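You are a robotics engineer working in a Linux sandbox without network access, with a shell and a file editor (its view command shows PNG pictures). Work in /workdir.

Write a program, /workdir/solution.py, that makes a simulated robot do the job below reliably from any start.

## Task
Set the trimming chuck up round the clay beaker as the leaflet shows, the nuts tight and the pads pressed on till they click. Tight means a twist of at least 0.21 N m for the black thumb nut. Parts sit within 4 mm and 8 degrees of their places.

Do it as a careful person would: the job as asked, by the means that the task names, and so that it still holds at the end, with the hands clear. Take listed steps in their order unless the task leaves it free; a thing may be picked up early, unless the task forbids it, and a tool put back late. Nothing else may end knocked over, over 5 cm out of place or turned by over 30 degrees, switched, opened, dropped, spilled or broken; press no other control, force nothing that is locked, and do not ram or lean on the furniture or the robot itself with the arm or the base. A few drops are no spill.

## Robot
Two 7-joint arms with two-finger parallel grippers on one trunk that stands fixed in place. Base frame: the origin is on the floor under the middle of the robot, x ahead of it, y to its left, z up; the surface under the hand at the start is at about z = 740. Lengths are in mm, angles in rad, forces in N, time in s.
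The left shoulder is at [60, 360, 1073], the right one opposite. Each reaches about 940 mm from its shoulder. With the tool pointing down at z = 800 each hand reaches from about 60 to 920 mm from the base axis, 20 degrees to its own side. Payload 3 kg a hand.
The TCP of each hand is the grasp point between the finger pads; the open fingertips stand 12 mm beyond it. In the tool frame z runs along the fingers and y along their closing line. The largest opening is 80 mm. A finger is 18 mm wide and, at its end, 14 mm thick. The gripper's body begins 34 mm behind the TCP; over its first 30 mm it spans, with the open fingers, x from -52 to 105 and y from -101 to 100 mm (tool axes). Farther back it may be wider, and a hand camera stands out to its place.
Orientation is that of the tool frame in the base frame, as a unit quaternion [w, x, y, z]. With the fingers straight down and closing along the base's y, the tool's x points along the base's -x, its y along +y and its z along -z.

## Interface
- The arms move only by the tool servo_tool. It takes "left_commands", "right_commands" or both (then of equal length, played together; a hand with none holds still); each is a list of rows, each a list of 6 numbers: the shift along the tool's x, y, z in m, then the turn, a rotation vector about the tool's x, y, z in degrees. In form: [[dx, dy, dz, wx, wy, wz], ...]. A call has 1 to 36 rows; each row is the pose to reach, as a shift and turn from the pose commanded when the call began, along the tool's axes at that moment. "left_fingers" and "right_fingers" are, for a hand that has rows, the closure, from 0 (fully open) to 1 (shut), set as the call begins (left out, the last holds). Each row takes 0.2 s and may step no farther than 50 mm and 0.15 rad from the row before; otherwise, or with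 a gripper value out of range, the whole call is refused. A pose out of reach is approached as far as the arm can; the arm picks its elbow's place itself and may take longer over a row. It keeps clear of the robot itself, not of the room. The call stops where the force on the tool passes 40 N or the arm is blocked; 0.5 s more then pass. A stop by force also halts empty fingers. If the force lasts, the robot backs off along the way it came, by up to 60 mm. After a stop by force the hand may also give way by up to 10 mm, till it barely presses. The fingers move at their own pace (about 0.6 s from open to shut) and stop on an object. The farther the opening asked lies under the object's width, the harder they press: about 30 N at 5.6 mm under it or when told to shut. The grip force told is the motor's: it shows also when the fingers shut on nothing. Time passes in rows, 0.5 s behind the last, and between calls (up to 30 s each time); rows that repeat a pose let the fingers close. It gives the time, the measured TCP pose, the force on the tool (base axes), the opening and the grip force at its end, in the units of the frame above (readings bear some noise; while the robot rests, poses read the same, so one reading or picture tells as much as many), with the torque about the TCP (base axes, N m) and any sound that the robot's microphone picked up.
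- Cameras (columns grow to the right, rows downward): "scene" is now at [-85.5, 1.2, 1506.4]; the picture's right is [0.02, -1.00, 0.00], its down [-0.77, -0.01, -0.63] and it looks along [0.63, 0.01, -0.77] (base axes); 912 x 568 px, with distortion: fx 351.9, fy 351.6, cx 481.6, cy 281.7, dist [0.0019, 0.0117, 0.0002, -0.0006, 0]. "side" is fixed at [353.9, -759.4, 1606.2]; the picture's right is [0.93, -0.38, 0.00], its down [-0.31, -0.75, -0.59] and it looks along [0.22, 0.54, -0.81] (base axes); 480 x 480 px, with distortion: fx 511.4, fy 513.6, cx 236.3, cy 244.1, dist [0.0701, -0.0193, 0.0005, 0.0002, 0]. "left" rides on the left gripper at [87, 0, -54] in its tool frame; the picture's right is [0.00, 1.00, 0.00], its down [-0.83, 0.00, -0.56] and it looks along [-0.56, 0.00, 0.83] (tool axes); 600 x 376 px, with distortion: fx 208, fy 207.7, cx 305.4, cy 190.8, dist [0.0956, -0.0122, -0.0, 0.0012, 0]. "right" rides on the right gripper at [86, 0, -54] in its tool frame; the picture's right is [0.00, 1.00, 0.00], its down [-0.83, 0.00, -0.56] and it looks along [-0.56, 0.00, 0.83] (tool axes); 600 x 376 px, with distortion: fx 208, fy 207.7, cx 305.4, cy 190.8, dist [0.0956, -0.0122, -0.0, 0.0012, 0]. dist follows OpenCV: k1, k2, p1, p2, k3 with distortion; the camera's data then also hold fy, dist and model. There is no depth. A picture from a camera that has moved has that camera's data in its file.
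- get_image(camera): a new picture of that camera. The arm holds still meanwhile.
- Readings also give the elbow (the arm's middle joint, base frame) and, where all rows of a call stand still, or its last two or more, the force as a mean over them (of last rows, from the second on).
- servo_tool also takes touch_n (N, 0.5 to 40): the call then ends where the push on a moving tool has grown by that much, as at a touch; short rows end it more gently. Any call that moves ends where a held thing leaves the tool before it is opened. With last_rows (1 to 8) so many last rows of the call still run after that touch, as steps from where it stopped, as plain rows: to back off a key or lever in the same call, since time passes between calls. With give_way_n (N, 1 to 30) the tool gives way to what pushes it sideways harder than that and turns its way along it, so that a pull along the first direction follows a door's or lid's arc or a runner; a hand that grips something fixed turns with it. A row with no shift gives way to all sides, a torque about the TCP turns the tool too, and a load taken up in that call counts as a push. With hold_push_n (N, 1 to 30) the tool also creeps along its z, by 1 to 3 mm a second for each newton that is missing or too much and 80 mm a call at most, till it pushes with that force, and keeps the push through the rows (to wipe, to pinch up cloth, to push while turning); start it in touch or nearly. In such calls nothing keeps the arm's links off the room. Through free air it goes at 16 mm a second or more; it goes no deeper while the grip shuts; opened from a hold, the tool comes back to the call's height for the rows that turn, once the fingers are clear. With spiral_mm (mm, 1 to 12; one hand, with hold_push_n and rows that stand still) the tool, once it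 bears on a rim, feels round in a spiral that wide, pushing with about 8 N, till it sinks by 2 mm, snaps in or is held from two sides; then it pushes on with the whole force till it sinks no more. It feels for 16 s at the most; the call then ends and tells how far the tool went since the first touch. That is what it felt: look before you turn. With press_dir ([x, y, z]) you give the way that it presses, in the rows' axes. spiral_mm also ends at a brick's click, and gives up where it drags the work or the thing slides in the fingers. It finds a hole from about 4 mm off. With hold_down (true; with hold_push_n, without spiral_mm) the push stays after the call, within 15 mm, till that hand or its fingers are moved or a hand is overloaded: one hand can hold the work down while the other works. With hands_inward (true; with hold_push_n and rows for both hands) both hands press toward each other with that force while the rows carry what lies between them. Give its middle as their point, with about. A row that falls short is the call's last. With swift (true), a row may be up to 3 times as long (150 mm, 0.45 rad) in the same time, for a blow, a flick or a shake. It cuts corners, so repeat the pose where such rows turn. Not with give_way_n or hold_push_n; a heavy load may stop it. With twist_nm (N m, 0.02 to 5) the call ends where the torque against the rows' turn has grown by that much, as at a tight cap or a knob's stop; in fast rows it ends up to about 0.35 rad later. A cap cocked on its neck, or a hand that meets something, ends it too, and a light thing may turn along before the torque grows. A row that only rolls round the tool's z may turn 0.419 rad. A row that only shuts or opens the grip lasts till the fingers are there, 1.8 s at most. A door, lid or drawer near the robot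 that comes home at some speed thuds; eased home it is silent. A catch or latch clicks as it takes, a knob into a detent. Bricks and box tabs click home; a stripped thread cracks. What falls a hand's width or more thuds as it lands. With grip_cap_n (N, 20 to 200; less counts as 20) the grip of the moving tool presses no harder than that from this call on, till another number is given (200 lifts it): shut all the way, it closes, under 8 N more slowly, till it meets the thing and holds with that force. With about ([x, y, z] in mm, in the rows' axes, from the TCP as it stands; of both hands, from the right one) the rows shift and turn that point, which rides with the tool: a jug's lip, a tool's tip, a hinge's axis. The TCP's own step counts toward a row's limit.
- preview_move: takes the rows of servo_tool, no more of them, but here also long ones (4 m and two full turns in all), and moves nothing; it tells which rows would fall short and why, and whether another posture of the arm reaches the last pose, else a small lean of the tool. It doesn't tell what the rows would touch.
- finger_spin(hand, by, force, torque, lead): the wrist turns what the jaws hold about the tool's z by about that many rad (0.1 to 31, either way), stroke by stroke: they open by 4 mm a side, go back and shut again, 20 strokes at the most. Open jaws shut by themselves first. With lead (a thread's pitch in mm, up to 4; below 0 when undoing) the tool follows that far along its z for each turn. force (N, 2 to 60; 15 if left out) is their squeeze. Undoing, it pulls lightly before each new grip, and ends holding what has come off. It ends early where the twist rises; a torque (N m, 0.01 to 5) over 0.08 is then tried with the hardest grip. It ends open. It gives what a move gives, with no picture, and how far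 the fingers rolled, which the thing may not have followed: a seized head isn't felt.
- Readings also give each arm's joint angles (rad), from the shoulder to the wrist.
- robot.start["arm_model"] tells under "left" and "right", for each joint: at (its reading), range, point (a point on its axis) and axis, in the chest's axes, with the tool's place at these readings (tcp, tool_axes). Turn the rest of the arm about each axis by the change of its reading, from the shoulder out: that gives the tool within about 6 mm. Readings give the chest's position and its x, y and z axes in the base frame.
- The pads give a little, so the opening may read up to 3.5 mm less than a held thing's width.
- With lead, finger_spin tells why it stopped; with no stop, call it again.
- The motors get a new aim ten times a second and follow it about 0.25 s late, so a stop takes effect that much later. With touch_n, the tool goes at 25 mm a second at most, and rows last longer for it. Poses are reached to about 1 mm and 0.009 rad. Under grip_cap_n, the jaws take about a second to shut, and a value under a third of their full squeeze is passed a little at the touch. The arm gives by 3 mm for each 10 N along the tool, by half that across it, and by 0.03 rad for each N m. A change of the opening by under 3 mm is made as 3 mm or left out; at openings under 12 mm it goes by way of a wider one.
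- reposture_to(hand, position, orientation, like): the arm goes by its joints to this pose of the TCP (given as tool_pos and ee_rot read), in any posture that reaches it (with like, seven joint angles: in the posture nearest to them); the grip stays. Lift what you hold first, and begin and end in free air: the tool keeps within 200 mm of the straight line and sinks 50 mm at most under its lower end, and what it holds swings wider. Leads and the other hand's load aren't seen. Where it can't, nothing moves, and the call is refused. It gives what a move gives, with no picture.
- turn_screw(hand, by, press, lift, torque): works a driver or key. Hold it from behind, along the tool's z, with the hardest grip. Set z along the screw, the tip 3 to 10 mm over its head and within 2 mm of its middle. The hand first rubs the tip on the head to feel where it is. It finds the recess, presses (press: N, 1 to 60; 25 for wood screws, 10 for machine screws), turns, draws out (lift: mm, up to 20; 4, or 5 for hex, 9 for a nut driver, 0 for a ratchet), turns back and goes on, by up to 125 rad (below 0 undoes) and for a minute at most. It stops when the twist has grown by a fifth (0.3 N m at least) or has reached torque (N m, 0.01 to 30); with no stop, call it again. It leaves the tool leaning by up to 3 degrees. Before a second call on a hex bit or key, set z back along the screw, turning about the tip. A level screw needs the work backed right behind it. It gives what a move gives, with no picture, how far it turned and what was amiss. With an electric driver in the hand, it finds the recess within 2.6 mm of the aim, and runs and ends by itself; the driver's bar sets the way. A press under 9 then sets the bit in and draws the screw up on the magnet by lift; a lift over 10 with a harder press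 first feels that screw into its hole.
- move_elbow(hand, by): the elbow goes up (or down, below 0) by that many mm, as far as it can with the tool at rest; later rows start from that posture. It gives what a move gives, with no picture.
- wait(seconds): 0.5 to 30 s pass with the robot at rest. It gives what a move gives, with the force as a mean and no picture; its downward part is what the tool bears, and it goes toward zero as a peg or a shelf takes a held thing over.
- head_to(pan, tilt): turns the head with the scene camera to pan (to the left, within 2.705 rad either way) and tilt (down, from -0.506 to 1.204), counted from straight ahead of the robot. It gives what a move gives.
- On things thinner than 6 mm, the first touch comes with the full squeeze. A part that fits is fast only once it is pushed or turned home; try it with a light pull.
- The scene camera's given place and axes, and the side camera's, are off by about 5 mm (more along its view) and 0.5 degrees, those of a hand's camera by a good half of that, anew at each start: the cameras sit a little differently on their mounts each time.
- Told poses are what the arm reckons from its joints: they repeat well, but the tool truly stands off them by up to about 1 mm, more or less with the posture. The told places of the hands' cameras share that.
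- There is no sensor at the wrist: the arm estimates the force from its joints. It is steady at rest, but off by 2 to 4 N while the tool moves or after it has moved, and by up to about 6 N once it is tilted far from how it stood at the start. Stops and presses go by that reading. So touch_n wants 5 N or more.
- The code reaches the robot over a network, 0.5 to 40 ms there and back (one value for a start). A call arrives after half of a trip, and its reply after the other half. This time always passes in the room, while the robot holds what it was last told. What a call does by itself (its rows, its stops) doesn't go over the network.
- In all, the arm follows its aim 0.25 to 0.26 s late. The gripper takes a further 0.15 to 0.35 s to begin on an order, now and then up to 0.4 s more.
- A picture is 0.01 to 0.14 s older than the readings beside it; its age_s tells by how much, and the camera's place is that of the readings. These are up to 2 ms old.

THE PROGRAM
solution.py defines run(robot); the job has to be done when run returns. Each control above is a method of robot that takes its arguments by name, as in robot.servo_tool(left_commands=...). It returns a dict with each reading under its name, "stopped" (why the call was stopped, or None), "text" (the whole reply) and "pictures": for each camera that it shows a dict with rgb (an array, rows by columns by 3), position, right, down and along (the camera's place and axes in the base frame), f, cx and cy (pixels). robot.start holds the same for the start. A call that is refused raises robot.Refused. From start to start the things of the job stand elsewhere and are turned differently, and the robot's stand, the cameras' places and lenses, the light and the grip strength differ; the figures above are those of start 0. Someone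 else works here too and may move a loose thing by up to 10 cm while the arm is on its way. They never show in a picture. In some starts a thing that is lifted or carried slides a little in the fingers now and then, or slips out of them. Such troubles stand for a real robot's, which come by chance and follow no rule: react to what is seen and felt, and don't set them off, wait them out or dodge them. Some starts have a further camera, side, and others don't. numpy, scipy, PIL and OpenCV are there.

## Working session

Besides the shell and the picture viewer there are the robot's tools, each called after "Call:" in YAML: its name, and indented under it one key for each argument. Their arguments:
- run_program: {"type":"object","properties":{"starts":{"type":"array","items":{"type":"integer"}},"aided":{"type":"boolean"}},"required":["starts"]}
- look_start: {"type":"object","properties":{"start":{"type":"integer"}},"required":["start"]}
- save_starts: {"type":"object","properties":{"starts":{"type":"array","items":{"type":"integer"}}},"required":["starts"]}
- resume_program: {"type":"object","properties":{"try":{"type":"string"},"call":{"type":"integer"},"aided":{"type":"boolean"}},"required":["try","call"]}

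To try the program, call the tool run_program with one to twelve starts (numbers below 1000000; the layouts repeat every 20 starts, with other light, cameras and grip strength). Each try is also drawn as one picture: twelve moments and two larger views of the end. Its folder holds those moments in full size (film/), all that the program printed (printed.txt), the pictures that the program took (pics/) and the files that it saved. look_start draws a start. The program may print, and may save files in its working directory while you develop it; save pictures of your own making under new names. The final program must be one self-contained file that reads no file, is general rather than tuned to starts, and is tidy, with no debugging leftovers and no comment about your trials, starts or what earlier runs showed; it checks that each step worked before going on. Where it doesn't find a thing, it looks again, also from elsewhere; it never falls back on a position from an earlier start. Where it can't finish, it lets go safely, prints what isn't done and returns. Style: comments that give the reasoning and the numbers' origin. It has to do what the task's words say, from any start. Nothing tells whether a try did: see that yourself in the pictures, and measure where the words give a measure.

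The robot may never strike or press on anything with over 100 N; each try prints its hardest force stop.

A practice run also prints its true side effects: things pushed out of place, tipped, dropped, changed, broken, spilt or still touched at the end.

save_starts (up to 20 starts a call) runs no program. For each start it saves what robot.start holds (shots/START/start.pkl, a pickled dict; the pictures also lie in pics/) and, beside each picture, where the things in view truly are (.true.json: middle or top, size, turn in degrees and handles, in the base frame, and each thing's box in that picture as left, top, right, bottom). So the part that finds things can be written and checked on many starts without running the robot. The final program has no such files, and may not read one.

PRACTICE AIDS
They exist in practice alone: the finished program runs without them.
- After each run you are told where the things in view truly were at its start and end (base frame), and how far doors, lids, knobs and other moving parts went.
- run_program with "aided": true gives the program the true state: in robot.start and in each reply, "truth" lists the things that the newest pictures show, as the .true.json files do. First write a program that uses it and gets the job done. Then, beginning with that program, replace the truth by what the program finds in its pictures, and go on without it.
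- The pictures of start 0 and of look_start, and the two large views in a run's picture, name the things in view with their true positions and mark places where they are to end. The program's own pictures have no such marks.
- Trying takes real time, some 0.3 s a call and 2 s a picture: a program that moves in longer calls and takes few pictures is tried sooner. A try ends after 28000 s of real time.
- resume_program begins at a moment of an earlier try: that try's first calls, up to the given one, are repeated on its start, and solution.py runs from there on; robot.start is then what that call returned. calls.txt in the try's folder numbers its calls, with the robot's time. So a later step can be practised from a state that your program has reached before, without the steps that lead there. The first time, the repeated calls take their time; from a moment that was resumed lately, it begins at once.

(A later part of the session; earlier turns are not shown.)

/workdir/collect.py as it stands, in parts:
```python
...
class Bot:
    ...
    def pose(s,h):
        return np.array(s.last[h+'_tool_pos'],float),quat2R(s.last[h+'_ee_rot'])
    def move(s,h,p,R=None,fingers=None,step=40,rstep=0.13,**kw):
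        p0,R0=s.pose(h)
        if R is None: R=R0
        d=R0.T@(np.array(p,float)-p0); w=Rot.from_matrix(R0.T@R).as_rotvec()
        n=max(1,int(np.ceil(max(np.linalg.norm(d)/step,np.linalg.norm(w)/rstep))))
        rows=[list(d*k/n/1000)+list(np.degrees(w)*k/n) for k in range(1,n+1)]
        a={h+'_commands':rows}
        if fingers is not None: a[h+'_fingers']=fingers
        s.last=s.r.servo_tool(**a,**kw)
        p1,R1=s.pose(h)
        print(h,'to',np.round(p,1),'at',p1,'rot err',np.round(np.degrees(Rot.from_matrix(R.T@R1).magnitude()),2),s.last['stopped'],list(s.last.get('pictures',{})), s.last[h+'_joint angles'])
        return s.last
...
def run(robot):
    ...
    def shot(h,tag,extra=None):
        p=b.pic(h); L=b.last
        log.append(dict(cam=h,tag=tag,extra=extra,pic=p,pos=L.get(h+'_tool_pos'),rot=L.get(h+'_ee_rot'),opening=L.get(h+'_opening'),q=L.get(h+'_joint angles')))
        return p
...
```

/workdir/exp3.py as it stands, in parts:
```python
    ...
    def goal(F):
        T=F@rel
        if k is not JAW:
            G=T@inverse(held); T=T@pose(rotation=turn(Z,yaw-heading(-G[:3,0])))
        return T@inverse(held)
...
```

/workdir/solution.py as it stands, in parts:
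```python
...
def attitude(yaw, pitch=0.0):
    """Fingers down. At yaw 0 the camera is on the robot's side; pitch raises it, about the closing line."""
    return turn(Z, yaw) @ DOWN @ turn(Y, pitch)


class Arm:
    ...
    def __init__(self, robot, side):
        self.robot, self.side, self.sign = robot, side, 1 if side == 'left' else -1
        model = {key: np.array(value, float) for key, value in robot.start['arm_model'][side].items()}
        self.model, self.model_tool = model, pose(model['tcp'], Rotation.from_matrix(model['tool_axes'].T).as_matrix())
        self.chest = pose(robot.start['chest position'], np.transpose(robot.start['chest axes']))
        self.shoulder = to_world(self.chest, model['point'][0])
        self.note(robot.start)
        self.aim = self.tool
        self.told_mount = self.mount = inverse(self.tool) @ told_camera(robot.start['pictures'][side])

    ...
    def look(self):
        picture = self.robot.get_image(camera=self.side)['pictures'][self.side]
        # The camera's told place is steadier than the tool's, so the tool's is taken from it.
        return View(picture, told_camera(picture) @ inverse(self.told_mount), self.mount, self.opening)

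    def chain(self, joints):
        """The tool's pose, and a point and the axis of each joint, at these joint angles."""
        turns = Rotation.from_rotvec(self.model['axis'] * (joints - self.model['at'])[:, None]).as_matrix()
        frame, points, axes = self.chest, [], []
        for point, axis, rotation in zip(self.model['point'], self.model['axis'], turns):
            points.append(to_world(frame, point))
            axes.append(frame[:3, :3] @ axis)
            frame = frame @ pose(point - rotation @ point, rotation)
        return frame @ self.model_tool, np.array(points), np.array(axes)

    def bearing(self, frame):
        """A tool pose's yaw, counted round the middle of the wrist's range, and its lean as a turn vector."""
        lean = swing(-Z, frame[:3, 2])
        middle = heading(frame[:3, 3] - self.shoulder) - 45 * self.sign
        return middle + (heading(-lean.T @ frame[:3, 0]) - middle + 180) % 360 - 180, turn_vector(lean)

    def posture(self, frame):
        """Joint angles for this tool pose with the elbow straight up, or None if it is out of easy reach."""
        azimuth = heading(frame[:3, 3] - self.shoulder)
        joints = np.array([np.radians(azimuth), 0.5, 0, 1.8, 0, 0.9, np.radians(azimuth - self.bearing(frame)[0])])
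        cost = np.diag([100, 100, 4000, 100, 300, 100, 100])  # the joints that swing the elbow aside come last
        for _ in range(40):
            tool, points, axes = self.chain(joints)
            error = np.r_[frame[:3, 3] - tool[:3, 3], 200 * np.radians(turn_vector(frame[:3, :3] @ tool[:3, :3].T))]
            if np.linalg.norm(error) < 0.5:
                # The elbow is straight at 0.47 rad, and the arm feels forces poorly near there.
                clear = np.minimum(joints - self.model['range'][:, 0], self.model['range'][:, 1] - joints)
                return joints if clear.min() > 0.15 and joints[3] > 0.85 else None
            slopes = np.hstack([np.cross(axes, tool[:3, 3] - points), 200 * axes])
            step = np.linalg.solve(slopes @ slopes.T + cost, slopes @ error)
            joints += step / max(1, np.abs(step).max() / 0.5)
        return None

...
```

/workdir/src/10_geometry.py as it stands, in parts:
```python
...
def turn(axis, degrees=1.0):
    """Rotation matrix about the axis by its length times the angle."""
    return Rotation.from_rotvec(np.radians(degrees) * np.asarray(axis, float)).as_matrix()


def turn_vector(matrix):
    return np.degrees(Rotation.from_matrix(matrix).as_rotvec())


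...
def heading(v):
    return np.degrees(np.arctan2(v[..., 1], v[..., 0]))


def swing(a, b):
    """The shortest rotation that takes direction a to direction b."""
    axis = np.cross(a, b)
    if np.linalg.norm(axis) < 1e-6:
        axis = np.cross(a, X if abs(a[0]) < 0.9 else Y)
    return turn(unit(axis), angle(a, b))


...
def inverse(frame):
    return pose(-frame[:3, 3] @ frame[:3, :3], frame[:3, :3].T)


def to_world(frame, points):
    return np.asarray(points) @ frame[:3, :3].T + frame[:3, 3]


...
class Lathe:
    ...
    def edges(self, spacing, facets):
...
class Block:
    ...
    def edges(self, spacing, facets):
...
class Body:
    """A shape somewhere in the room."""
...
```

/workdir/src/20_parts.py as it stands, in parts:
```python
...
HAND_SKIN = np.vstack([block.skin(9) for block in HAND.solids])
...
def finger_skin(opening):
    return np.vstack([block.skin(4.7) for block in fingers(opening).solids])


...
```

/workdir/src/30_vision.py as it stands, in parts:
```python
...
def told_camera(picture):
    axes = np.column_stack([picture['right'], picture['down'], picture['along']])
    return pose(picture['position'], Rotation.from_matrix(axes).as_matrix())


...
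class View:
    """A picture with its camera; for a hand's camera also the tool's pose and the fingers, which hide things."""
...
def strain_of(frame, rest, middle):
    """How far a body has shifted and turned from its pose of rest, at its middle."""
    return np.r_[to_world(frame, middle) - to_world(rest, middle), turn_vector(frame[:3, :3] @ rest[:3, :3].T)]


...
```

```bash
cd /workdir && cat > src/40_arm.py <<'E'


# ----------------------------------------------------------------------------
# The arms
# ----------------------------------------------------------------------------

DOWN = np.diag([-1.0, 1.0, -1.0])
FULL_OPENING = 80.0


class Mishap(Exception):
    """A step did not work out; the job takes stock and tries again."""


def attitude(yaw, pitch=0.0):
    """Fingers down. At yaw 0 the camera is on the robot's side; pitch raises it, about the closing line."""
    return turn(Z, yaw) @ DOWN @ turn(Y, pitch)


class Arm:
    ROW_SHIFT, ROW_TURN = 40.0, 8.0  # a little under what servo_tool takes in a row

    def __init__(self, robot, side):
        self.robot, self.side, self.sign = robot, side, 1 if side == 'left' else -1
        model = {key: np.array(value, float) for key, value in robot.start['arm_model'][side].items()}
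        self.model, self.model_tool = model, pose(model['tcp'], Rotation.from_matrix(model['tool_axes'].T).as_matrix())
        self.chest = pose(robot.start['chest position'], np.transpose(robot.start['chest axes']))
        self.shoulder = to_world(self.chest, model['point'][0])
        self.note(robot.start)
        self.told_mount = self.mount = inverse(self.tool) @ told_camera(robot.start['pictures'][side])
        self.white, self.heard = np.ones(3), []
        self.load = None  # the part in the fingers, with its pose in the tool frame

    def note(self, reply):
        w, x, y, z = reply[self.side + '_ee_rot']
        self.tool = pose(reply[self.side + '_tool_pos'], Rotation.from_quat([x, y, z, w]).as_matrix())
        self.elbow, self.opening = np.array(reply[self.side + '_elbow']), reply[self.side + '_opening']
        self.force = np.array(reply[self.side + '_force'])

    def look(self):
        picture = self.robot.get_image(camera=self.side)['pictures'][self.side]
        # The camera's told place is steadier than the tool's, so the tool's is taken from it.
        self.tool = told_camera(picture) @ inverse(self.told_mount)
        return View(picture, self.tool, self.mount, self.opening, self.white)

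    def held(self):
        return Body(self.load.shape, self.tool @ self.load.frame, self.load.kind)

    def skin(self, opening):
        """Points all over the hand and what it holds, in the tool frame."""
        load = [to_world(self.load.frame, self.load.shape.edges(coarse=True)[::2, :3])] if self.load else []
        return np.vstack([HAND_SKIN, finger_skin(round(opening)), *load])

    def chain(self, joints):
        """The tool's pose, and a point and the axis of each joint, at these joint angles."""
        turns = Rotation.from_rotvec(self.model['axis'] * (joints - self.model['at'])[:, None]).as_matrix()
        frame, points, axes = self.chest, [], []
        for point, axis, rotation in zip(self.model['point'], self.model['axis'], turns):
            points.append(to_world(frame, point))
            axes.append(frame[:3, :3] @ axis)
            frame = frame @ pose(point - rotation @ point, rotation)
        return frame @ self.model_tool, np.array(points), np.array(axes)

    def easy_yaw(self, place):
        """The tool's yaw over this place with the wrist in the middle of its range."""
        return heading(place - self.shoulder) - 45 * self.sign

    def bearing(self, frame):
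        """A tool pose's yaw, counted round the middle of the wrist's range, and its lean as a turn vector."""
        lean, middle = swing(-Z, frame[:3, 2]), self.easy_yaw(frame[:3, 3])
        return middle + (heading(-lean.T @ frame[:3, 0]) - middle + 180) % 360 - 180, turn_vector(lean)

    def posture(self, frame):
        """Joint angles for this tool pose with the elbow straight up, or None if it is out of easy reach."""
        azimuth = heading(frame[:3, 3] - self.shoulder)
        first, last = -self.sign * np.radians([azimuth, azimuth - self.bearing(frame)[0]])  # the arms are mirror images
        joints = np.array([first, 0.5, 0, 1.8, 0, 0.9, last])
        cost = np.diag([100, 100, 4000, 100, 300, 100, 100])  # the joints that swing the elbow aside come last
        for _ in range(40):
            tool, points, axes = self.chain(joints)
            error = np.r_[frame[:3, 3] - tool[:3, 3], 200 * np.radians(turn_vector(frame[:3, :3] @ tool[:3, :3].T))]
            if np.linalg.norm(error) < 0.5:
                # The elbow is straight at 0.47 rad, and the arm feels forces poorly near there.
                clear = np.minimum(joints - self.model['range'][:, 0], self.model['range'][:, 1] - joints)
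                return joints if clear.min() > 0.15 and joints[3] > 0.85 else None
            slopes = np.hstack([np.cross(axes, tool[:3, 3] - points), 200 * axes])
            step = np.linalg.solve(slopes @ slopes.T + cost, slopes @ error)
            joints += step / max(1, np.abs(step).max() / 0.5)
        return None

    def path(self, start, goal, row_shift=ROW_SHIFT):
        """Tool poses from start to goal that turn the way the wrist allows and keep away from the shoulder."""
        (yaw, lean), (end_yaw, end_lean) = self.bearing(start), self.bearing(goal)
        way = goal[:3, 3] - start[:3, 3]
        count = int(max(np.linalg.norm(way) / row_shift,
                        (abs(end_yaw - yaw) + np.linalg.norm(end_lean - lean)) / self.ROW_TURN)) + 1
        nearest = min(400, *(np.linalg.norm((frame[:3, 3] - self.shoulder)[:2]) for frame in (start, goal)))
        poses = []
        for t in np.arange(1, count + 1) / count:
            out = start[:3, 3] + t * way - self.shoulder
            out[:2] *= max(1, nearest / np.linalg.norm(out[:2]))
            poses.append(pose(self.shoulder + out, turn(lean + t * (end_lean - lean)) @ attitude(yaw + t * (end_yaw - yaw))))
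        return poses

    def play(self, poses, opening=None, **options):
        """One call of servo_tool through these poses. Gives why it was stopped, or None."""
        rows = [inverse(self.tool) @ frame for frame in poses]
        options[self.side + '_commands'] = [[*map(float, row[:3, 3] / 1000), *map(float, turn_vector(row[:3, :3]))]
                                            for row in rows]
        if opening is not None:
            options[self.side + '_fingers'] = float(np.clip(1 - opening / FULL_OPENING, 0, 1))
        reply = self.robot.servo_tool(**options)
        self.note(reply)
        self.heard += [line for line in reply['text'].splitlines() if line.startswith('heard')]
        if self.load and self.opening < self.load.kind.width / 2:
            name, self.load = self.load.kind.name, None
            raise Mishap(f'the {name} slipped out of the fingers')
        return reply['stopped']

    def move(self, goal, opening=None, row_shift=ROW_SHIFT, **options):
        for _ in range(6):
            poses = self.path(self.tool, goal, row_shift)
            # A call's whole turn stays well under half a turn, where turn vectors flip.
            count = 36 if np.linalg.norm(turn_vector(goal[:3, :3] @ self.tool[:3, :3].T)) < 20 else 18
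            if stopped := self.play(poses[:count], opening, **options):
                raise Mishap(stopped)
            miss = strain_of(self.tool, goal, np.zeros(3))
            if np.linalg.norm(miss[:3]) < 5 and np.linalg.norm(miss[3:]) < 3:
                return
        raise Mishap('the arm did not get there')

    def trim(self, goal):
        """Long moves end up to a millimetre off. A short one from there is good to 0.3 mm."""
        self.play(self.path(self.tool, goal) + [goal])

    def grip(self, opening, **options):
        self.play([self.tool], opening, **options)

    def press(self, direction, force, seconds, **options):
        """Feels its way on, at 16 mm a second through free air, till it pushes with that force."""
        self.play([self.tool] * min(36, int(5 * seconds)), hold_push_n=force,
                  press_dir=[*map(float, direction @ self.tool[:3, :3])], **options)

    def raise_elbow(self):
        """The elbow wanders in long moves, while the plans count on it being up."""
        joints = self.posture(self.tool)
        if joints is not None and self.chain(joints)[1][3, 2] - self.elbow[2] > 15:
            self.note(self.robot.move_elbow(hand=self.side, by=200))
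E
python - <<'E'
import pickle
st=pickle.load(open('/workdir/shots/0/start.pkl','rb'))
print([k for k in st]); 
E
cat tmp/c0.txt tmp/c1.txt; cat collect.py | sed -n 1,200p | grep -n "head_to\|scene" 
```

```text
['stopped', 'text', 't', 'left_tool_pos', 'left_ee_rot', 'left_force', 'left_torque', 'left_opening', 'left_gripper_force', 'left_joint angles', 'left_elbow', 'right_tool_pos', 'right_ee_rot', 'right_force', 'right_torque', 'right_opening', 'right_gripper_force', 'right_joint angles', 'right_elbow', 'chest position', 'chest axes', 'head pan, tilt', 'pictures', 'arm_model']
0 39s  mat:l3, con:r2, jaw:l1(b5,l5),l1(b5,l5),l2(b5,l5), was:r1,r1,r2, nut:r0,<l0,200>r1,<l0,200>r3(b5,l5),<l0,200> pos:r0,r0,r0, pad:r1,r1,r10(b45,l45), bea:l8(b30,l59), spi:r1,
10 64s  mat:l3(b15,l14), con:l1, jaw:l1,l1(b5,l5),l1(b5,l5), was:r2(b10,l10),r2,r1, nut:l2(b5,l5),<l0,200>r2,<l0,200>r1,<l0,200> pos:r0,r1,r0, pad:r0,r1,r1, bea:l7(b30,l58), spi:l1,
60:    shot('scene','scene')
```

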